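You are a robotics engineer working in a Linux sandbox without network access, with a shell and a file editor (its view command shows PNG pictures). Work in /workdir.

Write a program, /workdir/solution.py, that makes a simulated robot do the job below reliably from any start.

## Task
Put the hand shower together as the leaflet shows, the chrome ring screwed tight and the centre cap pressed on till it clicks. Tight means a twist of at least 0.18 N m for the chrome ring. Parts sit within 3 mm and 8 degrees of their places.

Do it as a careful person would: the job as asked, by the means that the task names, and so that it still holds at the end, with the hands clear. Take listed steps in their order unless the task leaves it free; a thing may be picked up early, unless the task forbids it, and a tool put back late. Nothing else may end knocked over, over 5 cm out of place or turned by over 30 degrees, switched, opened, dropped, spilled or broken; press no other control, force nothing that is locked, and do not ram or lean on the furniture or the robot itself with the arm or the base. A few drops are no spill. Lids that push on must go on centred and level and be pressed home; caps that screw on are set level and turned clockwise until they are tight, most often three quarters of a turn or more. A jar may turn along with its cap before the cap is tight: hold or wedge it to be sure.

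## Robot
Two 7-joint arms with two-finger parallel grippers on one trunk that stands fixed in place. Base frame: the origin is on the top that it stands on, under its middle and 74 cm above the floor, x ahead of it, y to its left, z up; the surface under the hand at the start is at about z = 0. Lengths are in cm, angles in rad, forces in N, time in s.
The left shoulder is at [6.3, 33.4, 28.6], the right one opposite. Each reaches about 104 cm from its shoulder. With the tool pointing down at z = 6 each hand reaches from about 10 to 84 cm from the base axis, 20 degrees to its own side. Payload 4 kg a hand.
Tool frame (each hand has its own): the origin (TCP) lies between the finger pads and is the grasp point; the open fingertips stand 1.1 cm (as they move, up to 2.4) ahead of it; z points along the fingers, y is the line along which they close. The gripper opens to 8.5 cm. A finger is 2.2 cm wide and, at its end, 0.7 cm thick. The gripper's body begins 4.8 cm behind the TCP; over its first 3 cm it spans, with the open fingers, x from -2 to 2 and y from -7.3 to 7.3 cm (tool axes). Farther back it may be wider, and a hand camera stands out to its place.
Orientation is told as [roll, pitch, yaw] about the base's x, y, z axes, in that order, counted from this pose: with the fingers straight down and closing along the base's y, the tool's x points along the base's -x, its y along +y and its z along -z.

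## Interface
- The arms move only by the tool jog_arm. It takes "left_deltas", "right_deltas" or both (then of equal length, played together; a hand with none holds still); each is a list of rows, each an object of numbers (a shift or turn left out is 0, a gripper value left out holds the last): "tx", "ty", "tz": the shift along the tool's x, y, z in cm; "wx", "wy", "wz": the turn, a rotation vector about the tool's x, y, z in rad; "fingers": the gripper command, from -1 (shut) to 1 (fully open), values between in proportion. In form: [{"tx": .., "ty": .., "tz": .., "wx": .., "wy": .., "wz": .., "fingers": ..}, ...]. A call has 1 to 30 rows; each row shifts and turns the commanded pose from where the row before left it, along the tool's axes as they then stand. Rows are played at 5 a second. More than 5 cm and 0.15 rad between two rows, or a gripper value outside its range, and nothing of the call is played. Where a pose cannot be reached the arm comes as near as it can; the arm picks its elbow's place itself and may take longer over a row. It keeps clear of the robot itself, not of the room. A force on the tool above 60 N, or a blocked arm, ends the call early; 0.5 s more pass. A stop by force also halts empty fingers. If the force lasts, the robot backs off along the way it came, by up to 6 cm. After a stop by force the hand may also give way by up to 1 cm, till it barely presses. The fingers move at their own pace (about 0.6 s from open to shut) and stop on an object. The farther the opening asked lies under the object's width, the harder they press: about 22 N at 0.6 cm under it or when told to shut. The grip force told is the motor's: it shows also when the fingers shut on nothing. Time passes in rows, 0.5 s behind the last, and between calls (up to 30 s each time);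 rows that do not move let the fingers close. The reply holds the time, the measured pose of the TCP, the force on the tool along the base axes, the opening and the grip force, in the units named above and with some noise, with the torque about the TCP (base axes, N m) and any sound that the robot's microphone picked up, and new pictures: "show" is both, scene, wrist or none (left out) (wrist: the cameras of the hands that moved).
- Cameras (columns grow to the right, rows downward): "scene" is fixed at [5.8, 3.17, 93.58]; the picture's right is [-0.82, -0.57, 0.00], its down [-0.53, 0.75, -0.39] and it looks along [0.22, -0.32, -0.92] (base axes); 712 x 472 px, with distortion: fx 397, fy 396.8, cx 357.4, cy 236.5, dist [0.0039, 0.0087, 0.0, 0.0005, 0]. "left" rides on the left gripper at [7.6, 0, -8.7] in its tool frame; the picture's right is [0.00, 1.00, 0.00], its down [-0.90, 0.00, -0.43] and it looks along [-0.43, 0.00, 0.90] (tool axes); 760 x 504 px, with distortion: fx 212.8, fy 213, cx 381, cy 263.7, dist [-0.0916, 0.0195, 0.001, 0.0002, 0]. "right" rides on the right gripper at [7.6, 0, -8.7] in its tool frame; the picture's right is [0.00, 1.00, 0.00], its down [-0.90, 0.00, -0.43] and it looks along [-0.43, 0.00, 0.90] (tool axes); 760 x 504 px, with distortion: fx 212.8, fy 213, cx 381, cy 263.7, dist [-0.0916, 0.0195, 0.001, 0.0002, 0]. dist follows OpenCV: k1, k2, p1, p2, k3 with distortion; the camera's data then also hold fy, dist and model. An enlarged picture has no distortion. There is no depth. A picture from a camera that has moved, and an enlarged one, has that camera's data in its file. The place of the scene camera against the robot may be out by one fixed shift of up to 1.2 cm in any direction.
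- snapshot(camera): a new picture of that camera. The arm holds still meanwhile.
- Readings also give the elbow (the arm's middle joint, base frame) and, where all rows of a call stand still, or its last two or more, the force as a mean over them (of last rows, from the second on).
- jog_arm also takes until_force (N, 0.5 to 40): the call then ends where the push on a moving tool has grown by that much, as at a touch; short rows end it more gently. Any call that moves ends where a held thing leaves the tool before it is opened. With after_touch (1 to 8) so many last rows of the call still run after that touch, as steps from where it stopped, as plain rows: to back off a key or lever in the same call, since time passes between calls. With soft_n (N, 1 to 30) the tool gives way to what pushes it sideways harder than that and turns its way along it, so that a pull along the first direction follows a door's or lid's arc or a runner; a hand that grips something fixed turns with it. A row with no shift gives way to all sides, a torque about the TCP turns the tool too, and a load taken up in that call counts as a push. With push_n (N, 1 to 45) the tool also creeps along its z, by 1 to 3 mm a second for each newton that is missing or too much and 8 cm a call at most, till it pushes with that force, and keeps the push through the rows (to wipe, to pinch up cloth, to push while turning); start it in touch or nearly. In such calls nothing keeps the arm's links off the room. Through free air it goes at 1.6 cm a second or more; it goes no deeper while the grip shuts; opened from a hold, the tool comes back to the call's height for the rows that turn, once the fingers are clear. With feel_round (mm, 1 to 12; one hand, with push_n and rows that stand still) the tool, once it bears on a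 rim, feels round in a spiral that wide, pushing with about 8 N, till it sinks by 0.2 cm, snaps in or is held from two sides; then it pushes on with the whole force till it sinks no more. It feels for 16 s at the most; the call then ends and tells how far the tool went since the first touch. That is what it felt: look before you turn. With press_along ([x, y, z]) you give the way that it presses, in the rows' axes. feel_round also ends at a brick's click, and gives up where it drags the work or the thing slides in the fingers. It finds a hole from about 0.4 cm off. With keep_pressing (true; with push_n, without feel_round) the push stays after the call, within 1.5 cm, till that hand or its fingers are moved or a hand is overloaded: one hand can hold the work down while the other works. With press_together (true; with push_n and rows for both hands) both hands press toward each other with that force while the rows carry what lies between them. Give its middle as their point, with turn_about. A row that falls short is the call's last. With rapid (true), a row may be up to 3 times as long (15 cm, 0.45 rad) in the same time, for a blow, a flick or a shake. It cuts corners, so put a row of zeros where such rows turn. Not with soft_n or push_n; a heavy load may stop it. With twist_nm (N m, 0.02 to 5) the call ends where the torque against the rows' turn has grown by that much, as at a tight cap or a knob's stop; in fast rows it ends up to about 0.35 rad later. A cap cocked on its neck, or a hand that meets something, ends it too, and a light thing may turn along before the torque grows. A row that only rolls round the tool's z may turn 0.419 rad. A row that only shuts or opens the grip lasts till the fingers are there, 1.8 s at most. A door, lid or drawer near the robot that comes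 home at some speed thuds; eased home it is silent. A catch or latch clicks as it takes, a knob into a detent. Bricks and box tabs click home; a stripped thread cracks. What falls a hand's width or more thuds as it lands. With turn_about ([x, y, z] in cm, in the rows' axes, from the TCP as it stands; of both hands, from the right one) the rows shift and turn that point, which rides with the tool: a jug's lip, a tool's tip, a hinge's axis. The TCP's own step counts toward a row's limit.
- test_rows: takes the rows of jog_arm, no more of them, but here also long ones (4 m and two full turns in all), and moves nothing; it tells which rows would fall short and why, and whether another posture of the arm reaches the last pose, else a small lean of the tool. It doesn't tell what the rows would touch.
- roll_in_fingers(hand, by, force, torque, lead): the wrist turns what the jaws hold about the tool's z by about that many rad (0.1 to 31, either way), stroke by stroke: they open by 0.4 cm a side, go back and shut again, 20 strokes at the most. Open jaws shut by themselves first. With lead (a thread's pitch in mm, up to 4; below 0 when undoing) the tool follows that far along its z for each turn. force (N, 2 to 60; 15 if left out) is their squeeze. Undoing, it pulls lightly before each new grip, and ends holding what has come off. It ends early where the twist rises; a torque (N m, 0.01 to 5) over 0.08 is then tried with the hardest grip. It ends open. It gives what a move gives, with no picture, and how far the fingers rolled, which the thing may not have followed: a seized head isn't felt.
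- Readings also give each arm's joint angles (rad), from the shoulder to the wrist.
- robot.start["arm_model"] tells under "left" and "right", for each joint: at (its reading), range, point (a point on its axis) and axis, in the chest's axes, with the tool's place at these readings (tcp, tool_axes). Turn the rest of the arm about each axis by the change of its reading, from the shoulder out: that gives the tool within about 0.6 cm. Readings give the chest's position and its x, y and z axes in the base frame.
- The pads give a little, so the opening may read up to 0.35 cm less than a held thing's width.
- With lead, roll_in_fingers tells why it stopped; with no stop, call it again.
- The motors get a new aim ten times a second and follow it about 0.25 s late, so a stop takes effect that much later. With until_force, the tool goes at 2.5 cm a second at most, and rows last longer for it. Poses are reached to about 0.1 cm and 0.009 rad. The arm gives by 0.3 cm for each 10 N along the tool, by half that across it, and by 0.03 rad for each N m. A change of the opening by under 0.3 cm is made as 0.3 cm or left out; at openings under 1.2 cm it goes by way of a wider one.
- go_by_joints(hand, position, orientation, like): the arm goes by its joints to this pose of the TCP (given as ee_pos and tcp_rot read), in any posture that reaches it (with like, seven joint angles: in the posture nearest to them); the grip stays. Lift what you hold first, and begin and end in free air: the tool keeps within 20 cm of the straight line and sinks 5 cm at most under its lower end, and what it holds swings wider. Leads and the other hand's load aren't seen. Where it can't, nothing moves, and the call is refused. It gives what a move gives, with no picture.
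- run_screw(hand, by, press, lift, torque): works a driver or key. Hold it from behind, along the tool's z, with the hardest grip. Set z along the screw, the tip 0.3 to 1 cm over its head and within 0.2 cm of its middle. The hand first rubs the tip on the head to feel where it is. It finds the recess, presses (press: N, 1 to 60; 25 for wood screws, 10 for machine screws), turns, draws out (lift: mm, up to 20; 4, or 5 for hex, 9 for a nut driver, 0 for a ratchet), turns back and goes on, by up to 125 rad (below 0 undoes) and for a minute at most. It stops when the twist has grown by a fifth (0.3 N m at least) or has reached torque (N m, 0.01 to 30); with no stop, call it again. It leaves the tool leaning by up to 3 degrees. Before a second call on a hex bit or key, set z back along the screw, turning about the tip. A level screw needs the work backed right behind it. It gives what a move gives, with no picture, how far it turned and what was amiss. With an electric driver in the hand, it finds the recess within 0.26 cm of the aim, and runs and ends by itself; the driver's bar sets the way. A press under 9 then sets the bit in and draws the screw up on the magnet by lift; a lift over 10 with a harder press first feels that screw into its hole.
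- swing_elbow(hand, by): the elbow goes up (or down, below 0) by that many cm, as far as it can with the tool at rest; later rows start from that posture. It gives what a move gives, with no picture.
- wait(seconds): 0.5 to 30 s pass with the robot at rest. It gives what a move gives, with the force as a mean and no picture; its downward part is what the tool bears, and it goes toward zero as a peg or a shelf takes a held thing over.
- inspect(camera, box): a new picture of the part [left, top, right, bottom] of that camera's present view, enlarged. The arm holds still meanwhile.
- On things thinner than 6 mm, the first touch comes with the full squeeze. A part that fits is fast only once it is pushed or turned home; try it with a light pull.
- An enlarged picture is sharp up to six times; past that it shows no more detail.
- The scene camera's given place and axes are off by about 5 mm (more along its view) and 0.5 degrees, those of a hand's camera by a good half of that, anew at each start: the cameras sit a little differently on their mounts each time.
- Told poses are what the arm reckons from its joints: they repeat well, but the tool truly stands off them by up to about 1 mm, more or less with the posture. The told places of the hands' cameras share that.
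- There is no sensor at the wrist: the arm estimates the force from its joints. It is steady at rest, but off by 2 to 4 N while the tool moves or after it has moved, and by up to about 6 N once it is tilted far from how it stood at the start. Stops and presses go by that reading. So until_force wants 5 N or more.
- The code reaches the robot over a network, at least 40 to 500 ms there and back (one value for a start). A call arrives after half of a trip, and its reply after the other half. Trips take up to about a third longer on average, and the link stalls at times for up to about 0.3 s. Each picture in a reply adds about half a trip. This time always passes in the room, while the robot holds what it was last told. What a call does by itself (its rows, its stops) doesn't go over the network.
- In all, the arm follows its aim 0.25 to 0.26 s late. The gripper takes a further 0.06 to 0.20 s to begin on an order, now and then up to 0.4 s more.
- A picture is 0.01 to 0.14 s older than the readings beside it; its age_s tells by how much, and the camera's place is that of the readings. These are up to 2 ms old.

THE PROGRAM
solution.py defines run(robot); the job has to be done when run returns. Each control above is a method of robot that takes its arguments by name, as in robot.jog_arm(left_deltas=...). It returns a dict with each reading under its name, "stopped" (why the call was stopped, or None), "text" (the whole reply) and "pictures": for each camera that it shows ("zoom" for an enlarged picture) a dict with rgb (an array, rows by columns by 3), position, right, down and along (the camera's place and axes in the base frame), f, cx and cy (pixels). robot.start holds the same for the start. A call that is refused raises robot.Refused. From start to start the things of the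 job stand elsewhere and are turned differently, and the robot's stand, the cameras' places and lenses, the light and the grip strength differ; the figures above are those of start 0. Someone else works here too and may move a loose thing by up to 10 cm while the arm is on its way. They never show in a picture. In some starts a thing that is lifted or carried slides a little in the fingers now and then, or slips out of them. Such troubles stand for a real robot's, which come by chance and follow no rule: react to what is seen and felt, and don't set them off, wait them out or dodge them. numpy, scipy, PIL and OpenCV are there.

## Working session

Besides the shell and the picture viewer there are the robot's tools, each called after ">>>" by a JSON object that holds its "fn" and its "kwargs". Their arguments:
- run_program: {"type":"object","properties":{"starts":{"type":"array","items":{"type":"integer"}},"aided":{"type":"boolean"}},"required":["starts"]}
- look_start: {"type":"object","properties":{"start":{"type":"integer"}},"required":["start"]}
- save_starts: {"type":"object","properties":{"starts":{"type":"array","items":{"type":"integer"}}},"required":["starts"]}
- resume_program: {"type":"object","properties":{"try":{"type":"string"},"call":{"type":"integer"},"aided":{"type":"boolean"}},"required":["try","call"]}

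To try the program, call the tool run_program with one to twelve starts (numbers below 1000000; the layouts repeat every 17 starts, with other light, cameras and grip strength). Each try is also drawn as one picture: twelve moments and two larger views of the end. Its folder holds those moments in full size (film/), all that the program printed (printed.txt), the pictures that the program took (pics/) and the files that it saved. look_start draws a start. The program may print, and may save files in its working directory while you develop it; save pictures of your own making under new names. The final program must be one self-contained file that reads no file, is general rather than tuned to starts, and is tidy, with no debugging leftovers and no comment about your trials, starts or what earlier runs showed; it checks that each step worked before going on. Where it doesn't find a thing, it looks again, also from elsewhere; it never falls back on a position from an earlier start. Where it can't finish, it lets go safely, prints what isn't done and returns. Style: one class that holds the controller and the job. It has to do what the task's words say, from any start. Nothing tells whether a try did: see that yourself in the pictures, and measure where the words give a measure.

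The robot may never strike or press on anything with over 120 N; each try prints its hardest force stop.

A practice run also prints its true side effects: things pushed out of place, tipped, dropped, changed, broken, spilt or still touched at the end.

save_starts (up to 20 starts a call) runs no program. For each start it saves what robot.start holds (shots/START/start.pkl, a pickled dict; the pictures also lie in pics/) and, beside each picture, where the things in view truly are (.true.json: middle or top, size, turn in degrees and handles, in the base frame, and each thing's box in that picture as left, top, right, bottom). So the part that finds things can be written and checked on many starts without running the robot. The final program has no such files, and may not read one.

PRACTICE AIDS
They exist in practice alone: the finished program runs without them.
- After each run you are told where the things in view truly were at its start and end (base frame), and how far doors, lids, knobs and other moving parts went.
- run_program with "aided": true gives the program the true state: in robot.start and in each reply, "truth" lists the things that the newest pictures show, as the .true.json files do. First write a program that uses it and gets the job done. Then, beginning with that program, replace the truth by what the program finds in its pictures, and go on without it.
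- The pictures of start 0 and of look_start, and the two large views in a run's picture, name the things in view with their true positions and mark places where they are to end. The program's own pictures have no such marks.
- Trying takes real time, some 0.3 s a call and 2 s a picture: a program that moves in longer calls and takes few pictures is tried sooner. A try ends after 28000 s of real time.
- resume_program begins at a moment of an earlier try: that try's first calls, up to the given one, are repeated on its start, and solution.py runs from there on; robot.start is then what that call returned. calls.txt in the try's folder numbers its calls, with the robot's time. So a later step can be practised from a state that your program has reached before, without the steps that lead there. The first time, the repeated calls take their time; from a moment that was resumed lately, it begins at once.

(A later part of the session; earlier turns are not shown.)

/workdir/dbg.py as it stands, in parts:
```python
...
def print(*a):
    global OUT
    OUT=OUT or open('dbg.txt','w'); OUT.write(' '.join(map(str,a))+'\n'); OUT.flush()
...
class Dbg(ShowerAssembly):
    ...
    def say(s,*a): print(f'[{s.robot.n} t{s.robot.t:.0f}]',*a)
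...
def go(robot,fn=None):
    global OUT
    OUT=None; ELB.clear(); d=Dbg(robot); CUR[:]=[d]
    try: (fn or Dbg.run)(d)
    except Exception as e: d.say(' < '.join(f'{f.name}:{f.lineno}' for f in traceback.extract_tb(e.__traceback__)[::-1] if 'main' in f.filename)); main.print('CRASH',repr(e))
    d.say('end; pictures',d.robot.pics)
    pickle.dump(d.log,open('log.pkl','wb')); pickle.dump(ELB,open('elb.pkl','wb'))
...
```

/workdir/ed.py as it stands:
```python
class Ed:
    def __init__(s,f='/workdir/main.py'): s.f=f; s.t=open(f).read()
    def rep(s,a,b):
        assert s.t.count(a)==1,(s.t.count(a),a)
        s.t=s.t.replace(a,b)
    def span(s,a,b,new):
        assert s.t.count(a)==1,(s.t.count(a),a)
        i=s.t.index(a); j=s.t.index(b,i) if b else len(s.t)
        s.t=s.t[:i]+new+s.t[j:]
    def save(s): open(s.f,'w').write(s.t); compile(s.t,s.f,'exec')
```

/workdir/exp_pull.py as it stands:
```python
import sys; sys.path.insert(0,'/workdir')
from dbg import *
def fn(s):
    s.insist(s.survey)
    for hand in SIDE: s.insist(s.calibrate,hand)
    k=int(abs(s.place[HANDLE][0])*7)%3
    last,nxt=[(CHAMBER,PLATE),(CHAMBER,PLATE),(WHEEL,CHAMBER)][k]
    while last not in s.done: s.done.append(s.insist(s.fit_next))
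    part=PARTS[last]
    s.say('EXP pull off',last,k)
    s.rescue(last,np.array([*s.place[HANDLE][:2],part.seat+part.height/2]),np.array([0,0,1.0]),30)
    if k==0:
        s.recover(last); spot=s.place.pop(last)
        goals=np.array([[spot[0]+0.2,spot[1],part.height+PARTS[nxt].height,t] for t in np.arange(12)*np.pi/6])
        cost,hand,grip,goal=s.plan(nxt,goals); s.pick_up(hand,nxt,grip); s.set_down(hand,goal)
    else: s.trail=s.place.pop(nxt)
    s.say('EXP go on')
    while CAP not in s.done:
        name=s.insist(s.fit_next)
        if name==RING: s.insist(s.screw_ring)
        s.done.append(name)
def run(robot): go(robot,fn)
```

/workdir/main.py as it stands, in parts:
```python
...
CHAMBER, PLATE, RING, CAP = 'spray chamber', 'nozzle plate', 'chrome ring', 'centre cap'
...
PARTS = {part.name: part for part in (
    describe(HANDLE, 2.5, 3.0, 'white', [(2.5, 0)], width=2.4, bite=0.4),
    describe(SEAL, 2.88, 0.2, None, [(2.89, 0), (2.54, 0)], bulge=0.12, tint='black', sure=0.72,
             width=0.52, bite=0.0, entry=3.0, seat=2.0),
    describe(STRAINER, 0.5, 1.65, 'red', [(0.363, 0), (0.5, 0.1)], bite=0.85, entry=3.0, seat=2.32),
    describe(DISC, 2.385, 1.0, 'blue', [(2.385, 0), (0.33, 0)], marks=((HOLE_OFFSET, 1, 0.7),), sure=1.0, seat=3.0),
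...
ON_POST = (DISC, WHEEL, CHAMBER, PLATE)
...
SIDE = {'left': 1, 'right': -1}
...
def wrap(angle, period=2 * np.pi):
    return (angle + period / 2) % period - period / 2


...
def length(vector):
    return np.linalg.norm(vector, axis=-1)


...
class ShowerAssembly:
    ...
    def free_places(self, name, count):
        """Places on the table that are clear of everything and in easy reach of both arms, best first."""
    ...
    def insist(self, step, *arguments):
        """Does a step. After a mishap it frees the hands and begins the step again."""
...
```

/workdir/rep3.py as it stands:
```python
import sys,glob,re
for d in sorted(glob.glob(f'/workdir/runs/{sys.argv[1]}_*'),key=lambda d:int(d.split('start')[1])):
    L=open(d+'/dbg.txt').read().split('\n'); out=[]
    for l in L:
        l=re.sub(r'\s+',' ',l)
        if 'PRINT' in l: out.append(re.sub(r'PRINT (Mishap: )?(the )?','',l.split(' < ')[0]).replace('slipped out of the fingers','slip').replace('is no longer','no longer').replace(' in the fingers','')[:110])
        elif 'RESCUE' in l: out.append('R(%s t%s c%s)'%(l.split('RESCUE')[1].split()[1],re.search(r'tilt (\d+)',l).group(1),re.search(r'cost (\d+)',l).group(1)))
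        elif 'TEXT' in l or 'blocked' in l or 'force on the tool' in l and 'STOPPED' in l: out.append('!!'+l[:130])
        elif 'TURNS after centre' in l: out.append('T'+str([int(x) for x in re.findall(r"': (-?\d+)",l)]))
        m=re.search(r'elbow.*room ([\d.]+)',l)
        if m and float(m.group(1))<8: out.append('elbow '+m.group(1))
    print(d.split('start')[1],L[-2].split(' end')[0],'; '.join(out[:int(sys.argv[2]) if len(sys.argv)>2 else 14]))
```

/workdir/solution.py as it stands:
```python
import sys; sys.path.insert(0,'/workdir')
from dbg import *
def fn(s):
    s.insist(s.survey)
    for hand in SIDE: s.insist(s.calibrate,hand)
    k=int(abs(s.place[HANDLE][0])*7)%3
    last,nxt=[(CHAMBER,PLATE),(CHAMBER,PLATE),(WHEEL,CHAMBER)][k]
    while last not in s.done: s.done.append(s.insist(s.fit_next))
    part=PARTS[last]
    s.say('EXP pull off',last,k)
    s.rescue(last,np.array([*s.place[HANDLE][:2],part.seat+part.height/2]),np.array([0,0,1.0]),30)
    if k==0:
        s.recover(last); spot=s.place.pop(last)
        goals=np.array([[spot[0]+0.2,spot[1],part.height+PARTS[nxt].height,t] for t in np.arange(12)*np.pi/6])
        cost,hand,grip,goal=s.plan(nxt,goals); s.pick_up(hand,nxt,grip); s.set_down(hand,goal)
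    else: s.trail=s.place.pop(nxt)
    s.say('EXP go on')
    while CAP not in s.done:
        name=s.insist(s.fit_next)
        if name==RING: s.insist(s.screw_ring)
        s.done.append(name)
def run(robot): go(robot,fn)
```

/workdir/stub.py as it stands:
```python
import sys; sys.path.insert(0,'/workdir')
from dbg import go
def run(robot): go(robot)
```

```bash
cd /workdir && python3 - <<'E'
from ed import Ed
e=Ed()
e.rep("lowest = np.maximum(spots[:, 2] - 0.5, max(floor, 0.03)) + 1.1 * abs(np.sin(lean))","lowest = np.maximum(np.maximum(spots[:, 2] - 0.5, 0.03) + 1.1 * abs(np.sin(lean)), floor)")
e.rep("""        goals = self.free_places(name, 12)
""","""        goals = self.free_places(name, 22)
        goals = goals[length(goals[:, :2] - centre[:2]) > 7][:150]  # what it lies on now may not be known
""")
e.save()
E
awk 'length>120' main.py; grep -n -B3 -A16 "def rescue_plan" main.py | head -30; cp exp_pull.py solution.py
```

```text
1044-        cost, hand, index, goal = self.cheapest(name, holding(self.place[name], grips), awkward, grips, goals, head)
1045-        return cost, hand, grips[index], goal
1046-
1047:    def rescue_plan(self, name, centre, axis, resolve):
1048-        """The cost, hand, pose, opening, grip and goal of the best way to take a part that lies askew and lay it on
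1049-        the table. It is best taken across a level diameter, a seal ring that does not stand on edge by its wall.
1050-        The change of lean between taking and leaving turns its top up, or as far that way as the hand can lean,
1051-        unless that costs more than `resolve` for want of room.
1052-        A small part has to stick out of the fingers far enough to be stood on the table, or it falls over.
1053-        A thin part may lie on one of the same width, which the fingers must not reach."""
1054-        part, by_wall, small = PARTS[name], name == SEAL and axis[2] > 0.35, PARTS[name].radius < 1
1055-        heading, lean, side, ahead, sign = grid(
1056-            bearing(axis) + np.arange(24) * np.pi / 12, np.arange(-4, 7) * 0.15, (-2.7, 2.7) if by_wall else [0],
1057-            (-0.9, -0.5, 0, 0.5) if small else [0], (1, -1) if name in REVERSIBLE and not by_wall else [1]).T
1058-        closing, axis = unit(heading + np.pi / 2), sign[:, None] * axis
1059-        share = (closing * axis).sum(1)
1060-        along = abs(share).clip(0, 1) * (not by_wall)
1061-        widths = np.sqrt(1 - along ** 2) * (2 * part.radius if name == SEAL and not by_wall else part.width)
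1062-        widths += along * part.height
1063-        spots = centre + side[:, None] * normalised(closing - 0.999 * share[:, None] * axis)
```

>>> {"fn": "run_program", "kwargs": {"starts": [135,143], "aided": true}}

```text
start 135: the program ran to its end; ended at 1131 s after 681 calls; force stops 0; side effects: none; picture: runs/067_start135/film.png
truly, at the start (base frame, cm): shower handle middle [16.3, -30.7, 3.4], turned 89.0 degrees; seal ring middle [31.0, 1.0, 1.3], turned -90.0 degrees; inlet strainer middle [24.1, -29.0, 0.8], turned -119.0 degrees; diverter disc middle [12.2, -12.6, 0.5], turned -130.0 degrees; pulse wheel middle [42.9, -1.7, 0.5], turned 5.0 degrees; spray chamber middle [32.9, -21.4, 0.7], turned -163.0 degrees; nozzle plate middle [29.9, -6.9, 1.4], turned -95.0 degrees; chrome ring middle [23.5, -51.0, 1.8], turned -32.0 degrees; centre cap middle [27.0, -24.9, 0.6], turned -13.0 degrees; leaflet middle [52.5, -28.7, 13.3], turned -99.0 degrees
truly, at the end (base frame, cm): shower handle middle [43.7, 12.0, 3.4], turned -29.0 degrees; seal ring middle [36.7, 15.9, 2.2], turned -88.0 degrees; inlet strainer middle [35.6, 16.6, 3.1], turned -29.0 degrees; diverter disc middle [36.7, 15.9, 3.5], turned -33.0 degrees; pulse wheel middle [36.7, 16.0, 4.5], turned 59.0 degrees; spray chamber middle [36.7, 15.9, 4.7], turned 150.0 degrees; nozzle plate middle [36.7, 16.0, 5.5], turned 149.0 degrees; chrome ring middle [36.7, 15.9, 4.2], turned -43.0 degrees; centre cap middle [36.7, 15.9, 6.5], turned -14.0 degrees; leaflet middle [52.5, -28.7, 13.3], turned -99.0 degrees

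start 143: the program ran to its end; ended at 1150 s after 621 calls; force stops 0; side effects: none; picture: runs/067_start143/film.png
truly, at the start (base frame, cm): shower handle middle [67.2, 2.0, 3.4], turned 31.0 degrees; seal ring middle [29.5, 10.4, 1.3], turned 0.0 degrees; inlet strainer middle [18.8, 15.0, 0.8], turned 133.0 degrees; diverter disc middle [50.3, -4.6, 0.5], turned 96.0 degrees; pulse wheel middle [50.5, 5.2, 0.5], turned -111.0 degrees; spray chamber middle [89.3, 3.0, 0.7], turned -155.0 degrees; nozzle plate middle [37.0, 12.2, 1.4], turned 0.0 degrees; chrome ring middle [47.9, 14.7, 1.8], turned 18.0 degrees; centre cap middle [84.3, -13.7, 0.6], turned 126.0 degrees; leaflet middle [59.9, 30.5, 13.3], turned 1.0 degrees
truly, at the end (base frame, cm): shower handle middle [44.5, -18.3, 3.4], turned -60.0 degrees; seal ring middle [40.5, -11.4, 2.2], turned -1.0 degrees; inlet strainer middle [39.8, -10.1, 3.1], turned 175.0 degrees; diverter disc middle [40.5, -11.3, 3.5], turned -62.0 degrees; pulse wheel middle [40.5, -11.3, 4.5], turned -109.0 degrees; spray chamber middle [40.5, -11.3, 4.7], turned 122.0 degrees; nozzle plate middle [40.5, -11.3, 5.5], turned -58.0 degrees; chrome ring middle [40.5, -11.3, 4.2], turned 11.0 degrees; centre cap middle [40.5, -11.3, 6.5], turned -174.0 degrees; leaflet middle [59.9, 30.5, 13.3], turned 1.0 degrees
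```

```bash
cd /workdir; python3 rep3.py 067 30; cp main.py main_v14.py; cp stub.py solution.py
```

```text
135 [681 t1131] R(chamber t0 c12); R(plate t1 c1); spray chamber no longer on its seat. check_last_part:1497; nozzle plate is not on its seat. fit_next:1523; R(plate t180 c14); R(plate t179 c6); T[-4, -2, -1, -2]
143 [621 t1150] pulse wheel no longer under the fingers. take:1168; R(chamber t0 c12); R(plate t1 c1); spray chamber no longer on its seat. check_last_part:1497; T[-2, -4, 2, 2]
```

>>> {"fn": "run_program", "kwargs": {"starts": [157,158,159,160,161,162,163,164,165,166,167,168], "aided": true}}

```text
start 157: the program ran to its end; ended at 713 s after 471 calls; force stops 0; side effects: none; picture: runs/068_start157/film.png
truly, at the start (base frame, cm): shower handle middle [19.7, -12.6, 3.4], turned 85.0 degrees; seal ring middle [36.0, 6.0, 1.3], turned -90.0 degrees; inlet strainer middle [25.9, -22.3, 0.8], turned 88.0 degrees; diverter disc middle [23.6, 17.0, 0.5], turned -7.0 degrees; pulse wheel middle [35.4, 14.4, 0.5], turned 147.0 degrees; spray chamber middle [17.8, -52.5, 0.7], turned 71.0 degrees; nozzle plate middle [36.0, -2.0, 1.4], turned -90.0 degrees; chrome ring middle [31.5, -54.7, 1.8], turned -126.0 degrees; centre cap middle [29.1, -36.8, 0.6], turned 161.0 degrees; leaflet middle [56.1, -25.6, 13.3], turned -97.0 degrees
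truly, at the end (base frame, cm): shower handle middle [20.1, -12.4, 3.4], turned 179.0 degrees; seal ring middle [28.1, -12.6, 2.2], turned -89.0 degrees; inlet strainer middle [29.4, -12.5, 3.1], turned 167.0 degrees; diverter disc middle [28.1, -12.5, 3.5], turned 179.0 degrees; pulse wheel middle [28.1, -12.5, 4.5], turned 135.0 degrees; spray chamber middle [28.1, -12.5, 4.7], turned 179.0 degrees; nozzle plate middle [28.1, -12.5, 5.5], turned 179.0 degrees; chrome ring middle [28.1, -12.5, 4.2], turned -138.0 degrees; centre cap middle [28.1, -12.5, 6.5], turned 161.0 degrees; leaflet middle [56.1, -25.6, 13.3], turned -97.0 degrees

start 158: the program ran to its end; ended at 765 s after 476 calls; force stops 0; side effects: none; picture: runs/068_start158/film.png
truly, at the start (base frame, cm): shower handle middle [45.1, -11.6, 3.4], turned -6.0 degrees; seal ring middle [14.0, 6.0, 1.3], turned 0.0 degrees; inlet strainer middle [49.5, 10.1, 0.8], turned 117.0 degrees; diverter disc middle [28.4, -2.7, 0.5], turned 125.0 degrees; pulse wheel middle [40.5, 12.1, 0.5], turned 152.0 degrees; spray chamber middle [58.6, -1.7, 0.7], turned -94.0 degrees; nozzle plate middle [22.3, 6.6, 1.4], turned 2.0 degrees; chrome ring middle [60.8, 12.4, 1.8], turned -104.0 degrees; centre cap middle [61.8, -13.4, 0.6], turned 56.0 degrees; leaflet middle [45.9, 28.9, 13.3], turned 4.0 degrees
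truly, at the end (base frame, cm): shower handle middle [45.2, -10.8, 3.4], turned -8.0 degrees; seal ring middle [37.2, -9.6, 2.2], turned -10.0 degrees; diverter disc middle [37.2, -9.6, 3.5], turned -8.0 degrees; pulse wheel middle [37.2, -9.6, 4.5], turned 122.0 degrees; spray chamber middle [37.2, -9.6, 4.7], turned -12.0 degrees; nozzle plate middle [37.2, -9.6, 5.5], turned -14.0 degrees; chrome ring middle [37.2, -9.7, 4.2], turned -118.0 degrees; centre cap middle [37.2, -9.7, 6.5], turned 63.0 degrees; leaflet middle [45.9, 28.9, 13.3], turned 4.0 degrees

start 159: the program ran to its end; ended at 806 s after 485 calls; force stops 0; side effects: none; picture: runs/068_start159/film.png
truly, at the start (base frame, cm): shower handle middle [57.6, -1.2, 3.4], turned -168.0 degrees; seal ring middle [19.4, 10.3, 1.3], turned -2.0 degrees; inlet strainer middle [54.2, -19.3, 0.8], turned 145.0 degrees; diverter disc middle [27.8, -7.9, 0.5], turned 174.0 degrees; pulse wheel middle [43.0, -3.2, 0.5], turned 83.0 degrees; spray chamber middle [68.0, 11.4, 0.7], turned -106.0 degrees; nozzle plate middle [27.0, 11.0, 1.4], turned 0.0 degrees; chrome ring middle [83.4, 2.1, 1.8], turned -40.0 degrees; centre cap middle [38.9, -0.2, 0.6], turned 13.0 degrees; leaflet middle [54.8, 28.6, 13.3], turned -3.0 degrees
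truly, at the end (base frame, cm): shower handle middle [57.3, -0.4, 3.4], turned -168.0 degrees; seal ring middle [65.2, 1.2, 2.2], turned -5.0 degrees; inlet strainer middle [66.5, 1.5, 3.1], turned 135.0 degrees; diverter disc middle [65.2, 1.3, 3.5], turned -165.0 degrees; pulse wheel middle [65.1, 1.3, 4.5], turned 69.0 degrees; spray chamber middle [65.2, 1.3, 4.7], turned 16.0 degrees; nozzle plate middle [65.2, 1.3, 5.5], turned 7.0 degrees; chrome ring middle [65.2, 1.3, 4.2], turned -80.0 degrees; centre cap middle [65.2, 1.3, 6.5], turned 11.0 degrees; leaflet middle [54.8, 28.6, 13.3], turned -3.0 degrees

start 160: the program ran to its end; ended at 767 s after 464 calls; force stops 0; side effects: none; picture: runs/068_start160/film.png
truly, at the start (base frame, cm): shower handle middle [67.2, 2.0, 3.4], turned 31.0 degrees; seal ring middle [29.5, 10.4, 1.3], turned 0.0 degrees; inlet strainer middle [18.8, 15.0, 0.8], turned 133.0 degrees; diverter disc middle [50.3, -4.6, 0.5], turned 96.0 degrees; pulse wheel middle [50.5, 5.2, 0.5], turned -111.0 degrees; spray chamber middle [89.3, 3.0, 0.7], turned -155.0 degrees; nozzle plate middle [37.0, 12.2, 1.4], turned 0.0 degrees; chrome ring middle [47.9, 14.7, 1.8], turned 18.0 degrees; centre cap middle [84.3, -13.7, 0.6], turned 126.0 degrees; leaflet middle [59.9, 30.5, 13.3], turned 1.0 degrees
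truly, at the end (base frame, cm): shower handle middle [43.7, -18.9, 3.4], turned -64.0 degrees; seal ring middle [40.2, -11.6, 2.2], turned -5.0 degrees; inlet strainer middle [39.6, -10.4, 3.1], turned 173.0 degrees; diverter disc middle [40.2, -11.6, 3.5], turned -63.0 degrees; pulse wheel middle [40.2, -11.6, 4.5], turned -109.0 degrees; spray chamber middle [40.3, -11.6, 4.7], turned 116.0 degrees; nozzle plate middle [40.2, -11.6, 5.5], turned -63.0 degrees; chrome ring middle [40.2, -11.6, 4.2], turned 9.0 degrees; centre cap middle [40.2, -11.6, 6.5], turned -178.0 degrees; leaflet middle [59.9, 30.5, 13.3], turned 1.0 degrees

start 161: the program ran to its end; ended at 778 s after 511 calls; force stops 0; side effects: none; picture: runs/068_start161/film.png
truly, at the start (base frame, cm): shower handle middle [16.5, -17.7, 3.4], turned -126.0 degrees; seal ring middle [17.7, 19.1, 1.3], turned -45.0 degrees; inlet strainer middle [28.7, -17.0, 0.8], turned 32.0 degrees; diverter disc middle [27.8, 27.8, 0.5], turned 41.0 degrees; pulse wheel middle [38.4, -0.2, 0.5], turned 129.0 degrees; spray chamber middle [46.4, -21.8, 0.7], turned -72.0 degrees; nozzle plate middle [22.7, 12.8, 1.4], turned -46.0 degrees; chrome ring middle [39.2, -12.1, 1.8], turned 127.0 degrees; centre cap middle [28.7, -31.1, 0.6], turned 149.0 degrees; leaflet middle [56.1, 8.1, 13.3], turned -45.0 degrees
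truly, at the end (base frame, cm): shower handle middle [21.2, -3.7, 3.4], turned 148.0 degrees; seal ring middle [28.0, -7.9, 2.2], turned -47.0 degrees; inlet strainer middle [29.2, -8.6, 3.1], turned 63.0 degrees; diverter disc middle [28.0, -7.9, 3.5], turned 148.0 degrees; pulse wheel middle [28.0, -7.9, 4.5], turned 101.0 degrees; spray chamber middle [28.0, -7.9, 4.7], turned -33.0 degrees; nozzle plate middle [28.0, -7.9, 5.5], turned -32.0 degrees; chrome ring middle [28.0, -7.9, 4.2], turned 114.0 degrees; centre cap middle [28.0, -7.9, 6.5], turned 148.0 degrees; leaflet middle [56.1, 8.1, 13.3], turned -45.0 degrees

start 162: the program ran to its end; ended at 3441 s after 1361 calls; force stops 0; side effects: shower seal on the floor; picture: runs/068_start162/film.png
truly, at the start (base frame, cm): shower handle middle [24.7, -8.4, 3.4], turned -34.0 degrees; seal ring middle [14.1, 22.6, 1.3], turned -45.0 degrees; inlet strainer middle [36.1, -16.9, 0.8], turned 101.0 degrees; diverter disc middle [30.9, 11.7, 0.5], turned 79.0 degrees; pulse wheel middle [11.9, 13.3, 0.5], turned 86.0 degrees; spray chamber middle [44.5, -4.1, 0.7], turned -74.0 degrees; nozzle plate middle [20.1, 17.2, 1.4], turned -36.0 degrees; chrome ring middle [35.5, 1.0, 1.8], turned -46.0 degrees; centre cap middle [43.6, -21.8, 0.6], turned 145.0 degrees; leaflet middle [49.7, 20.1, 13.3], turned -50.0 degrees
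truly, at the end (base frame, cm): shower handle middle [24.7, -8.5, 3.4], turned -33.0 degrees; seal ring middle [106.9, -37.8, -73.8], turned 172.0 degrees; inlet strainer middle [36.1, -16.9, 0.8], turned 101.0 degrees; diverter disc middle [30.9, 11.7, 0.5], turned 79.0 degrees; pulse wheel middle [11.9, 13.3, 0.5], turned 86.0 degrees; spray chamber middle [44.8, -4.1, 0.7], turned -74.0 degrees; nozzle plate middle [20.1, 17.2, 1.4], turned -36.0 degrees; chrome ring middle [35.5, 1.0, 1.8], turned -46.0 degrees; centre cap middle [43.6, -21.8, 0.6], turned 145.0 degrees
Giving up: too many mishaps in one step. Not done: seal ring, inlet strainer, diverter disc, pulse wheel, spra

start 163: the program ran to its end; ended at 635 s after 417 calls; force stops 0; side effects: none; picture: runs/068_start163/film.png
truly, at the start (base frame, cm): shower handle middle [27.8, -27.2, 3.4], turned 158.0 degrees; seal ring middle [17.7, 19.0, 1.3], turned -47.0 degrees; inlet strainer middle [8.4, 3.0, 0.8], turned 144.0 degrees; diverter disc middle [19.6, 2.7, 0.5], turned 115.0 degrees; pulse wheel middle [44.1, -2.0, 0.5], turned -90.0 degrees; spray chamber middle [31.8, -6.7, 0.7], turned 10.0 degrees; nozzle plate middle [23.3, 13.4, 1.4], turned -45.0 degrees; chrome ring middle [55.8, -16.7, 1.8], turned 27.0 degrees; centre cap middle [50.7, -31.1, 0.6], turned 29.0 degrees; leaflet middle [56.0, 15.5, 13.3], turned -47.0 degrees
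truly, at the end (base frame, cm): shower handle middle [28.8, -27.8, 3.4], turned 160.0 degrees; seal ring middle [36.4, -30.5, 2.2], turned 109.0 degrees; diverter disc middle [36.3, -30.5, 3.5], turned 156.0 degrees; pulse wheel middle [36.3, -30.6, 4.5], turned -102.0 degrees; spray chamber middle [36.3, -30.6, 4.7], turned -26.0 degrees; nozzle plate middle [36.3, -30.6, 5.5], turned -29.0 degrees; chrome ring middle [36.3, -30.6, 4.2], turned 39.0 degrees; centre cap middle [36.3, -30.6, 6.5], turned -30.0 degrees; leaflet middle [56.0, 15.5, 13.3], turned -47.0 degrees

start 164: the program ran to its end; ended at 770 s after 471 calls; force stops 0; side effects: none; picture: runs/068_start164/film.png
truly, at the start (base frame, cm): shower handle middle [31.2, -25.2, 3.4], turned 6.0 degrees; seal ring middle [36.7, 10.5, 1.3], turned -92.0 degrees; inlet strainer middle [18.4, -5.3, 0.8], turned 170.0 degrees; diverter disc middle [19.7, 13.9, 0.5], turned 23.0 degrees; pulse wheel middle [12.1, -7.0, 0.5], turned -104.0 degrees; spray chamber middle [14.9, -15.1, 0.7], turned -154.0 degrees; nozzle plate middle [36.0, 3.0, 1.4], turned -90.0 degrees; chrome ring middle [30.3, -49.7, 1.8], turned -150.0 degrees; centre cap middle [23.5, -32.9, 0.6], turned -22.0 degrees; leaflet middle [56.1, -15.8, 13.3], turned -88.0 degrees
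truly, at the end (base frame, cm): shower handle middle [32.4, -27.5, 3.4], turned -90.0 degrees; seal ring middle [32.4, -19.5, 2.2], turned -94.0 degrees; diverter disc middle [32.4, -19.5, 3.5], turned -90.0 degrees; nozzle plate middle [32.4, -19.5, 5.5], turned -89.0 degrees; chrome ring middle [32.4, -19.5, 4.2], turned -153.0 degrees; centre cap middle [32.4, -19.5, 6.5], turned -21.0 degrees; leaflet middle [56.1, -15.8, 13.3], turned -88.0 degrees

start 165: the program ran to its end; ended at 609 s after 438 calls; force stops 0; side effects: none; picture: runs/068_start165/film.png
truly, at the start (base frame, cm): shower handle middle [37.5, 4.0, 3.4], turned -40.0 degrees; seal ring middle [80.7, -10.9, 1.3], turned 180.0 degrees; inlet strainer middle [72.8, -16.9, 0.8], turned -24.0 degrees; diverter disc middle [75.4, 14.6, 0.5], turned 22.0 degrees; pulse wheel middle [53.6, 14.2, 0.5], turned 20.0 degrees; spray chamber middle [54.7, -3.5, 0.7], turned 165.0 degrees; nozzle plate middle [73.0, -11.0, 1.4], turned 180.0 degrees; chrome ring middle [51.0, -11.6, 1.8], turned 70.0 degrees; centre cap middle [30.3, -11.8, 0.6], turned -174.0 degrees; leaflet middle [62.3, -30.9, 13.3], turned 178.0 degrees
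truly, at the end (base frame, cm): shower handle middle [43.8, 5.3, 3.4], turned -42.0 degrees; seal ring middle [37.8, 10.8, 2.2], turned 163.0 degrees; diverter disc middle [37.8, 10.7, 3.5], turned -44.0 degrees; pulse wheel middle [37.8, 10.8, 4.5], turned -7.0 degrees; spray chamber middle [37.8, 10.7, 4.7], turned 134.0 degrees; nozzle plate middle [37.8, 10.8, 5.5], turned 133.0 degrees; chrome ring middle [37.8, 10.8, 4.2], turned 64.0 degrees; centre cap middle [37.8, 10.8, 6.5], turned -170.0 degrees; leaflet middle [62.3, -30.9, 13.3], turned 178.0 degrees

start 166: the program ran to its end; ended at 677 s after 490 calls; force stops 0; side effects: none; picture: runs/068_start166/film.png
truly, at the start (base frame, cm): shower handle middle [32.7, 10.8, 3.4], turned -117.0 degrees; seal ring middle [79.7, -10.9, 1.3], turned 180.0 degrees; inlet strainer middle [57.5, -0.5, 0.8], turned 127.0 degrees; diverter disc middle [72.4, 9.5, 0.5], turned -131.0 degrees; pulse wheel middle [81.6, -0.3, 0.5], turned -172.0 degrees; spray chamber middle [56.5, -11.4, 0.7], turned -104.0 degrees; nozzle plate middle [73.0, -11.0, 1.4], turned 180.0 degrees; chrome ring middle [48.8, 5.2, 1.8], turned 110.0 degrees; centre cap middle [21.0, -2.1, 0.6], turned 99.0 degrees
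truly, at the end (base frame, cm): shower handle middle [32.5, 10.6, 3.4], turned -116.0 degrees; seal ring middle [36.1, 17.8, 2.2], turned 100.0 degrees; inlet strainer middle [36.7, 19.0, 3.1], turned 163.0 degrees; diverter disc middle [36.1, 17.8, 3.5], turned -116.0 degrees; pulse wheel middle [36.1, 17.8, 4.5], turned -161.0 degrees; spray chamber middle [36.1, 17.8, 4.7], turned -117.0 degrees; nozzle plate middle [36.1, 17.8, 5.5], turned -115.0 degrees; chrome ring middle [36.1, 17.8, 4.2], turned 105.0 degrees; centre cap middle [36.1, 17.8, 6.5], turned 103.0 degrees

start 167: the program ran to its end; ended at 798 s after 420 calls; force stops 0; side effects: none; picture: runs/068_start167/film.png
truly, at the start (base frame, cm): shower handle middle [36.7, -12.5, 3.4], turned -53.0 degrees; seal ring middle [21.1, 14.7, 1.3], turned -45.0 degrees; inlet strainer middle [33.3, -20.4, 0.8], turned -1.0 degrees; diverter disc middle [32.0, 6.3, 0.5], turned -85.0 degrees; pulse wheel middle [18.1, -18.6, 0.5], turned 174.0 degrees; spray chamber middle [52.9, -13.2, 0.7], turned -137.0 degrees; nozzle plate middle [26.9, 10.2, 1.4], turned -42.0 degrees; chrome ring middle [41.1, 2.0, 1.8], turned 20.0 degrees; centre cap middle [51.9, -27.2, 0.6], turned 164.0 degrees; leaflet middle [52.1, 17.0, 13.3], turned -51.0 degrees
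truly, at the end (base frame, cm): shower handle middle [37.1, -12.0, 3.4], turned -58.0 degrees; seal ring middle [32.8, -5.2, 2.2], turned -54.0 degrees; inlet strainer middle [32.1, -4.0, 3.1], turned 50.0 degrees; diverter disc middle [32.9, -5.1, 3.5], turned -55.0 degrees; pulse wheel middle [32.9, -5.2, 4.5], turned 156.0 degrees; spray chamber middle [32.9, -5.1, 4.7], turned 130.0 degrees; nozzle plate middle [32.9, -5.1, 5.5], turned -44.0 degrees; chrome ring middle [32.9, -5.1, 4.2], turned 16.0 degrees; centre cap middle [32.9, -5.1, 6.5], turned 168.0 degrees; leaflet middle [52.1, 17.0, 13.3], turned -51.0 degrees

start 168: the program ran to its end; ended at 683 s after 491 calls; force stops 0; side effects: none; picture: runs/068_start168/film.png
truly, at the start (base frame, cm): shower handle middle [50.7, 10.0, 3.4], turned -79.0 degrees; seal ring middle [19.0, 11.0, 1.3], turned 0.0 degrees; inlet strainer middle [43.1, 11.0, 0.8], turned -29.0 degrees; diverter disc middle [37.2, 11.0, 0.5], turned 117.0 degrees; pulse wheel middle [29.1, -7.9, 0.5], turned -144.0 degrees; spray chamber middle [60.6, 9.9, 0.7], turned -33.0 degrees; nozzle plate middle [27.0, 11.0, 1.4], turned 0.0 degrees; chrome ring middle [69.7, 12.9, 1.8], turned -46.0 degrees; centre cap middle [80.1, -11.4, 0.6], turned 46.0 degrees; leaflet middle [43.7, 33.3, 13.3], turned 0.0 degrees
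truly, at the end (base frame, cm): shower handle middle [50.8, 10.6, 3.4], turned -84.0 degrees; seal ring middle [50.0, 18.6, 2.2], turned -5.0 degrees; diverter disc middle [50.0, 18.6, 3.5], turned -84.0 degrees; pulse wheel middle [49.9, 18.6, 4.5], turned -70.0 degrees; spray chamber middle [50.0, 18.7, 4.7], turned -84.0 degrees; nozzle plate middle [50.0, 18.7, 5.5], turned -84.0 degrees; chrome ring middle [50.0, 18.6, 4.2], turned -60.0 degrees; centre cap middle [50.0, 18.6, 6.5], turned 140.0 degrees; leaflet middle [43.7, 33.3, 13.3], turned 0.0 degrees
```

```bash
cd /workdir && python3 rep3.py 068 8 | cut -c1-420; awk '/=== fit seal/{on=1} on' runs/068_start162/dbg.txt | grep -v "straighten\|parking" | sed 's/  */ /g' | cut -c1-185 | head -48
```

```text
157 [471 t713] pictures of the right camera do not agree. calibrate:983; T[0, 1, 0, 0]
158 [476 t765] spray chamber no longer under the fingers. take:1168; T[0, -5, -4, -6]
159 [485 t806] nozzle plate slip. check_load:1196; chrome ring has shifted. measure_load:1317; T[3, 12, 4, -5]
160 [464 t767] T[1, 0, 0, 1]
161 [511 t778] pictures of the right camera do not agree. calibrate:983; T[0, -2, -1, 0]
162 [1361 t3440] seal ring slip. check_load:1196; not found: seal ring. seek:885; not found: seal ring. seek:885; not found: seal ring. seek:885; not found: seal ring. seek:885; not found: seal ring. seek:885; not found: seal ring. seek:885; R(ring t3 c68)
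163 [417 t635] T[-4, 8, -6, -9]
164 [471 t770] pulse wheel slip. check_load:1196; T[0, 3, 1, 1]
165 [438 t609] T[-2, -10, -4, -5]
166 [490 t677] seal ring has shifted. measure_load:1317; T[0, 0, -1, 1]
167 [420 t798] T[3, -11, 8, 14]
168 [491 t683] pictures of the left camera do not agree. calibrate:983; T[0, 14, 0, 0]
[95 t174] === fit seal ring
[95 t174] take right seal ring [ 0. -2.6 2.28 6.02 0. ]
[102 t191] sight seal ring [0.97, 0.76, 0.97] [14.13 22.59 1.3 0. ] moved 0.59 err [ 0.03 -0.01 0. 0. ] tilt 0
[105 t196] lower to 3.68 got 3.66 [-0.8, 0.6, 2.4] 
[108 t200] grasp width 0.56
[108 t200] took [ 0.02 -2.6 2.29 6.02 0. ] 0.56 [13.46 20.08 3.58 -0.26 0. ] [-0.3, 1.1, 2.4]
 [110] STOPPED stopped in row 11 (right hand): the held thing left the tool; the commanded pose is now the measured one
[110 t204] SLIP seal ring [17.93 6.02 12.96 0.52 0. ] since grip 4.2 s
PRINT Mishap: the seal ring slipped out of the fingers. check_load:1196 < follow:230 < glide:238 < cross:431 < travel:420 < approach_head:1303 < put_on:1373 < bring:1515 < fit_next:1521
[110 t204] free_hands {'seal ring': ([35.1, -11.6, 2.9], 87, -13.0)}
 [112] HEARD thud, thud
[112 t206] === fit seal ring
[114 t208] lies_flat seal ring [0.8, 0.65] [18.01 -3.98 2.2 2.58] moved 0.24 err [-88.89 33.82 76. 0. ] tilt 0
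[114 t208] seat seal ring False NOTSEATED true [106.9, -37.8, -73.8] tilt 0 foot -74.0
[117 t217] lower to 5.85 got 5.77 [-0.3, -1.4, 2.1] 
[121 t223] lower to 4.35 got 4.41 [-0.8, 0.4, 1.8] 
[124 t227] lies_flat seal ring [0.66] [18.03 -3.98 2.2 2.58] moved 0.26 err [-88.87 33.82 76. 0. ] tilt 0
[124 t227] seat seal ring False NOTSEATED true [106.9, -37.8, -73.8] tilt 0 foot -74.0
[126 t232] overlook [17.93 6.02 12.96 0.52 0. ] right [14.24 3.88 29.49 0.52 0. ]
[128 t236] overlook [35.08 1.1 2.5 ] right [ 35.09 -10.33 13.49 0.52 0. ]
[130 t238] overlook [35.08 1.1 2.5 ] right [23.66 1.11 13.49 1.05 0. ]
[134 t246] overlook [35.08 1.1 2.5 ] right [35.09 12.52 13.49 -0.52 0. ]
[135 t246] POSE seal ring 0.42 [35.91 1.29 2.23] [-0.35 -0.31 -0.89] guess [35.08 1.1 1.3 ] true [106.9, -37.8, -73.8] tilt 0 foot -74.0
[135 t246] POSE seal ring 0.41 [35.94 1.28 2.23] [-0.32 -0.29 -0.9 ] guess [35.08 1.1 1.3 ] true [106.9, -37.8, -73.8] tilt 0 foot -74.0
[135 t246] POSE seal ring 0.41 [35.91 1.29 2.23] [0.35 0.31 0.89] guess [35.08 1.1 1.3 ] true [106.9, -37.8, -73.8] tilt 0 foot -74.0
[136 t257] overlook [17.83 -4.28 2.5 ] right [17.84 7.14 13.49 -0.52 0. ]
[138 t260] overlook [17.83 -4.28 2.5 ] right [ 6.4 -4.29 13.49 -1.05 0. ]
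[141 t266] overlook [17.83 -4.28 2.5 ] right [ 23.55 -14.17 13.49 1.05 0. ]
[142 t266] POSE seal ring 0.47 [18.08 -3.96 2.51] [ 0.27 -0.17 0.95] guess [17.83 -4.28 1.3 ] true [106.9, -37.8, -73.8] tilt 0 foot -74.0
[142 t266] POSE seal ring 0.47 [18.08 -3.98 2.53] [ 0.28 -0.17 0.95] guess [17.83 -4.28 1.3 ] true [106.9, -37.8, -73.8] tilt 0 foot -74.0
[142 t266] POSE seal ring 0.47 [18.07 -3.97 2.49] [-0.28 0.17 -0.95] guess [17.83 -4.28 1.3 ] true [106.9, -37.8, -73.8] tilt 0 foot -74.0
[143 t277] overlook [43.45 -3.15 2.5 ] right [33.56 -8.86 13.49 1.57 0. ]
[145 t280] overlook [43.45 -3.15 2.5 ] right [ 49.18 -13.04 13.49 1.05 0. ]
[147 t283] overlook [43.45 -3.15 2.5 ] right [37.75 6.74 13.49 0. 0. ]
[148 t283] POSE seal ring 0.55 [44.81 -4.22 0.48] [-0.05 0.07 -1. ] guess [43.45 -3.15 1.3 ] true [106.9, -37.8, -73.8] tilt 0 foot -74.0
[148 t283] POSE seal ring 0.55 [44.42 -4.19 0.52] [-0.05 -0.31 0.95] guess [43.45 -3.15 1.3 ] true [106.9, -37.8, -73.8] tilt 0 foot -74.0
[148 t283] POSE seal ring 0.55 [44.3 -4.19 1.31] [-0.1 0.09 -0.99] guess [43.45 -3.15 1.3 ] true [106.9, -37.8, -73.8] tilt 0 foot -74.0
[149 t295] overlook [8.2 1.97 2.5 ] right [ 2.5 11.87 13.49 0. 0. ]
[155 t307] overlook [8.2 1.97 2.5 ] right [13.9 -7.92 13.49 3.14 0. ]
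[158 t314] overlook [8.2 1.97 2.5 ] right [13.93 -7.92 13.49 1.05 0. ]
[159 t314] POSE seal ring 0.31 [6.25 2.28 3.25] [-0.85 -0.22 0.48] guess [8.2 1.97 1.3 ] true [106.9, -37.8, -73.8] tilt 0 foot -74.0
[159 t314] POSE seal ring 0.34 [ 6.35 -2.73 2.49] [-0.53 0.82 0.24] guess [8.2 1.97 1.3 ] true [106.9, -37.8, -73.8] tilt 0 foot -74.0
[159 t314] POSE seal ring 0.32 [6.2 2.31 3.25] [ 0.83 0.23 -0.51] guess [8.2 1.97 1.3 ] true [106.9, -37.8, -73.8] tilt 0 foot -74.0
[161 t328] overlook (46, 0) right [42.33 -2.2 29.45 0.52 0. ]
[163 t331] overlook [32.51 11.46 2.5 ] right [32.53 0.03 13.49 0.52 0. ]
[165 t334] overlook [32.51 11.46 2.5 ] right [22.63 17.18 13.49 0.52 0. ]
[169 t342] overlook [32.51 11.46 2.5 ] right [32.5 0.04 13.49 2.62 0. ]
[170 t342] POSE seal ring 0.63 [31.04 11.63 1.13] [0.17 0.19 0.97] guess [32.51 11.46 1.3 ] true [106.9, -37.8, -73.8] tilt 0 foot -74.0
```

```bash
cd /workdir && python3 - <<'E'
import glob,re,collections,numpy as np
rows=[]
for f in sorted(glob.glob('runs/0*_start*/dbg.txt')):
    k=int(f[5:8])
    if k<40: continue
    L=open(f).read().split('\n')
    for i,l in enumerate(L):
        m=re.search(r'SLIP (.*?) \[(.*?)\] since',l)
        if m:
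            p=np.array(m.group(2).split(),float); d=None
            for l2 in L[i+1:i+80]:
                q=re.search(m.group(1)+r'.*true \[(.*?)\] tilt (\d+)',l2)
                if q and 'old' not in l2: t=np.array(q.group(1).split(','),float); d=np.hypot(*(t-p[:3])[:2]); break
            rows.append((m.group(1),f[5:].split('/')[0],p[2],d))
seen=set(); C=collections.defaultdict(list)
for n,f,z,d in rows:
    key=(n,f.split('_')[1],round(z))
    if key in seen or d is None: continue
    seen.add(key); C[n].append((round(z),round(d)))
for n,v in C.items(): print(n,sorted(v))
E
```

```text
spray chamber [(6, 2), (13, 4)]
nozzle plate [(7, 5), (9, 0), (9, 1), (11, 21), (12, 2)]
chrome ring [(6, 0), (6, 0), (6, 4)]
seal ring [(6, 2), (6, 3), (7, 3), (8, 2), (9, 4), (10, 4), (11, 21), (12, 4), (13, 5), (13, 7), (13, 12), (13, 99), (14, 5)]
inlet strainer [(8, 6), (13, 8)]
diverter disc [(7, 3), (17, 9)]
pulse wheel [(8, 3), (8, 6)]
```

```bash
cd /workdir && awk '/=== fit seal/{on=1} on' runs/068_start162/dbg.txt | grep "PRINT\|RESCUE\|RECOVERED\|grasp" | sed 's/  */ /g' | cut -c1-175; grep -h -B1 -A12 "=== fit nozzle" runs/068_start167/dbg.txt | grep "wriggle\|lower\|TURNS\|load" | sed 's/  */ /g' | cut -c1-150;  grep -h "TURNS" runs/068_start167/dbg.txt runs/068_start163/dbg.txt | sed 's/  */ /g' | cut -c1-150
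```

```text
[108 t200] grasp width 0.56
PRINT Mishap: the seal ring slipped out of the fingers. check_load:1196 < follow:230 < glide:238 < cross:431 < travel:420 < approach_head:1303 < put_on:1373 < bring:1515 < fit
PRINT Mishap: not found: seal ring. seek:885 < recover:1246 < bring:1502 < fit_next:1521 < insist:1550
PRINT Mishap: not found: seal ring. seek:885 < recover:1246 < bring:1502 < fit_next:1521 < insist:1550
PRINT Mishap: not found: seal ring. seek:885 < recover:1246 < bring:1502 < fit_next:1521 < insist:1550
PRINT Mishap: not found: seal ring. seek:885 < recover:1246 < bring:1502 < fit_next:1521 < insist:1550
PRINT Mishap: not found: seal ring. seek:885 < recover:1246 < bring:1502 < fit_next:1521 < insist:1550
PRINT Mishap: not found: seal ring. seek:885 < recover:1246 < bring:1502 < fit_next:1521 < insist:1550
[1169 t2978] RESCUE seal ring [44.82 -4.26 0.23] tilt 3 true [106.9, -37.8, -73.8] tilt 0 foot -74.0 cost 68 left [ 2.51 -1.2 0. ] w 0.5 end 0.00 [ 48. -12.]
[1175 t2994] grasp width 0.0
PRINT Mishap: the fingers missed the seal ring. grasp:1150 < rescue:1223 < recover:1259 < bring:1502 < fit_next:1521 < insist:1550
[1207 t3056] RESCUE seal ring [44.75 -4.03 0.82] tilt 8 true [106.9, -37.8, -73.8] tilt 0 foot -74.0 cost 30 left [ 3.37 -1.12 -0.3 ] w 0.5 end -0.30 [52. -8.]
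[1214 t3076] grasp width 0.0
PRINT Mishap: the fingers missed the seal ring. grasp:1150 < rescue:1223 < recover:1259 < bring:1502 < fit_next:1521 < insist:1550
PRINT Mishap: not found: seal ring. seek:885 < recover:1246 < bring:1502 < fit_next:1521 < insist:1550
PRINT Giving up: too many mishaps in one step. Not done: seal ring, inlet strainer, diverter disc, pulse wheel, spray chamber, nozzle plate, chrome ring, centre cap. insist:15
[249 t438] TURNS after spray chamber handle -54.0 {'disc': -1, 'wheel': 0, 'chamber': 1} z 4.7 tilt 0
[257 t457] lower to 3.40 got 3.41 [0.6, -2.2, 1.3] 
[264 t466] measure_load nozzle plate [0.85] [32.37 -6.18 9.44 -0.93] moved 0.01 err [-0.03 0.02 -0.06 -0. ] tilt 0
[264 t466] load change [-0.04 0.06 -0.07 0.01 0. ]
[269 t478] wriggle plate sway 0.15 to 0.80 got 0.97 miss [ 0.02 -0.04] [-0.5, -1.9, 1.2] 
[271 t482] lower to 7.07 got 7.49 [-0.3, -3.0, 2.1] TOUCH
[115 t188] TURNS after seal ring handle -53.0 {} z 2.2 tilt 0
[158 t278] TURNS after inlet strainer handle -54.0 {} z 3.1 tilt 0
[188 t330] TURNS after diverter disc handle -54.0 {'disc': -1} z 3.5 tilt 0
[217 t382] TURNS after pulse wheel handle -54.0 {'disc': -1, 'wheel': 0} z 4.5 tilt 0
[249 t438] TURNS after spray chamber handle -54.0 {'disc': -1, 'wheel': 0, 'chamber': 1} z 4.7 tilt 0
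[278 t490] TURNS after nozzle plate handle -54.0 {'disc': -1, 'wheel': 0, 'chamber': 1, 'plate': 1} z 5.6 tilt 0
[316 t590] TURNS after chrome ring handle -58.0 {'disc': 3, 'wheel': -11, 'chamber': 9, 'plate': 15} z 4.6 tilt 0
[418 t795] TURNS after centre cap handle -58.0 {'disc': 3, 'wheel': -11, 'chamber': 8, 'plate': 14} z 6.5 tilt 0
[115 t144] TURNS after seal ring handle 158.0 {} z 2.2 tilt 0
[143 t189] TURNS after inlet strainer handle 159.0 {} z 3.1 tilt 0
[173 t235] TURNS after diverter disc handle 159.0 {'disc': 0} z 3.5 tilt 0
[204 t283] TURNS after pulse wheel handle 159.0 {'disc': 0, 'wheel': 3} z 4.5 tilt 0
[234 t336] TURNS after spray chamber handle 159.0 {'disc': 0, 'wheel': 2, 'chamber': 0} z 4.7 tilt 0
[271 t398] TURNS after nozzle plate handle 159.0 {'disc': 0, 'wheel': 3, 'chamber': 1, 'plate': 0} z 5.6 tilt 0
[298 t435] TURNS after chrome ring handle 160.0 {'disc': -5, 'wheel': 7, 'chamber': -6, 'plate': -10} z 4.6 tilt 0
[415 t633] TURNS after centre cap handle 160.0 {'disc': -4, 'wheel': 8, 'chamber': -6, 'plate': -9} z 6.5 tilt 0
```

```bash
cd /workdir && for d in runs/064_* runs/066_* runs/067_* runs/068_*; do k=${d#runs/}; echo -n "$k "; awk '/=== fit chrome/{on=1} on&&/locate_head|measure_load|lower to 5|lower to 6|press 8|TURNS/{print} /TURNS after chrome/{exit}' $d/dbg.txt | python3 -c "
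import sys,re
o=[]
for l in sys.stdin:
    l=re.sub(r'\s+',' ',l)
    if 'err' in l: o.append('e'+','.join(l.split('err [')[1].split()[:2]))
    elif 'lower' in l:
        a,b=re.search(r'to (\S+) got (\S+)',l).groups(); o.append('h%.1f'%(float(b)-float(a)-.4)+re.search(r'\[[^t]*?,.*?\]',l).group(0))
    elif 'press' in l: o.append('P')
    else: o.append('T'+str([int(x) for x in re.findall(r\"': (-?\d+)\",l)]))
print(' '.join(o[-6:]))"; done
```

```text
064_start142 e0.16,0.06 e0.17,-0.06 h0.0[-0.2, 4.5, 2.9] T[2, 1, 5, 5]
064_start145 e-0.06,-0.11 e-0.02,-0.07 h-0.1[-0.5, 0.7, 0.5] T[0, -3, 5, -4]
064_start146 e0.02,-0.01 e0.05,-0.07 h0.1[-0.1, 0.8, -1.9] T[0, 6, -4, 3]
064_start149 e0.01,0.15 e0.07,0.1 h-0.0[1.1, 0.8, 1.1] T[2, 0, 0, 0]
064_start150 e0.05,-0.03 e-0.03,-0.04 h-0.0[-0.4, -0.8, 0.5] T[4, 2, 3, 2]
064_start154 e-0.05,-0.01 e-0.01,-0.02 h-0.0[0.8, 0.5, 1.3] T[6, 3, 7, 7]
066_start133 e0.19,0.2 e0.1,0.16 h-0.0[-1.0, 1.5, 0.7] T[0, 2, -1, -4]
066_start135 
066_start137 e-0.07,-0.03 e-0.09,-0.07 h-0.1[-0.7, 1.1, 1.2] T[2, 7, 2, 0]
066_start139 e0.02,0.15 e0.06,0.03 h0.0[1.3, -1.0, 0.2] T[0, 3, -2, 0]
066_start143 e0.03,-0.02 e0.,0.16 h-0.1[-2.8, 0.8, 1.2] T[-1, -1, 0, 1]
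066_start147 e-0.04,-0.12 e0.03,-0.05 h-0.0[1.6, 0.0, -0.9] T[-4, -5, -1, -3]
067_start135 e0.02,0.03 e0.02,0.07 h-0.0[-3.1, -0.5, 1.5] T[-4, -2, -1, -1]
067_start143 e0.05,0.15 e-0.02,0.16 h-0.1[-0.9, 0.7, -0.1] T[-1, -3, 2, 2]
068_start157 e0.03,0.01 e-0.05,-0.08 h-0.1[0.1, 0.9, 0.0] T[0, 1, 0, 0]
068_start158 e0.06,0.12 e-0.08,0.11 h-0.0[0.6, 0.2, 0.8] T[-1, -6, -6, -8]
068_start159 e0.64,0.71 T[] e-0.09,0.06 e-0.11,-0.03 h0.0[-0.8, -1.2, 2.1] T[2, 11, 4, -6]
068_start160 e-0.25,-0.05 e-0.19,0.05 h-0.1[0.7, 1.0, 0.1] T[2, 1, 1, 2]
068_start161 e-0.01,-0.03 e-0.,-0.01 h-0.0[-0.3, 0.5, -2.2] T[0, -2, -1, -1]
068_start162 
068_start163 e0.09,-0.03 e-0.02,-0.02 h-0.1[0.6, 0.3, 2.2] T[-5, 7, -6, -10]
068_start164 e0.,-0.01 e0.04,0.01 h-0.1[0.0, 0.4, 1.4] T[0, 3, 1, 1]
068_start165 e0.1,-0.07 e0.14,0.03 h0.2[-1.3, -1.3, 0.1] T[-2, -10, -4, -5]
068_start166 e-0.01,0.01 e0.02,-0.05 h-0.0[0.7, 0.8, 0.6] T[0, 0, 0, 1]
068_start167 e-0.01,0. h0.7[-1.3, -1.7, 2.8] P P P T[3, -11, 9, 15]
068_start168 e0.14,-0.08 e-0.03,0. h-0.1[1.7, 0.3, 1.0] T[-1, 13, -1, -1]
```

```bash
cd /workdir && cat > exp_ring.py <<'E'
import sys; sys.path.insert(0,'/workdir')
import dbg
from dbg import *
def fn(s):
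    s.insist(s.survey)
    for hand in SIDE: s.insist(s.calibrate,hand)
    while PLATE not in s.done: s.done.append(s.insist(s.fit_next))
    jog=s.jog
    def spy(hand,rows,**o):
        r=jog(hand,rows,**o); T=s.robot.T; h=T['shower handle']['yaw']; t=T[RING]
        if t['centre'][2]<9.5 and length(np.array(t['centre'])-T[PLATE]['centre'])<5:
            s.say('RT',[round(float(np.degrees(wrap(np.radians(T[k]['yaw']-h),PARTS[k].period)))) for k in ON_POST],'h',h,T['shower handle']['centre'][:2],'ring',t['centre'],t['tilt'],t['yaw'],'plate',T[PLATE]['centre'],T[PLATE]['at']==s.robot.n,r[hand+'_ft_force'],r[hand+'_width'])
        return r
    s.jog=spy
    lower=s.lower
    def slow(hand,to,*a):
        if not(s.held[hand] and s.held[hand].name==RING): return lower(hand,to,*a)
        while s.aim[hand][2]>to+0.01:
            z=ShowerAssembly.lower(s,hand,max(to,s.aim[hand][2]-0.6))
            if s.state['stopped']: break
        return z
    s.lower=slow
    s.insist(s.fit_next)
def run(robot): go(robot,fn)
E
cp exp_ring.py solution.py
```

```text
(no output)
```

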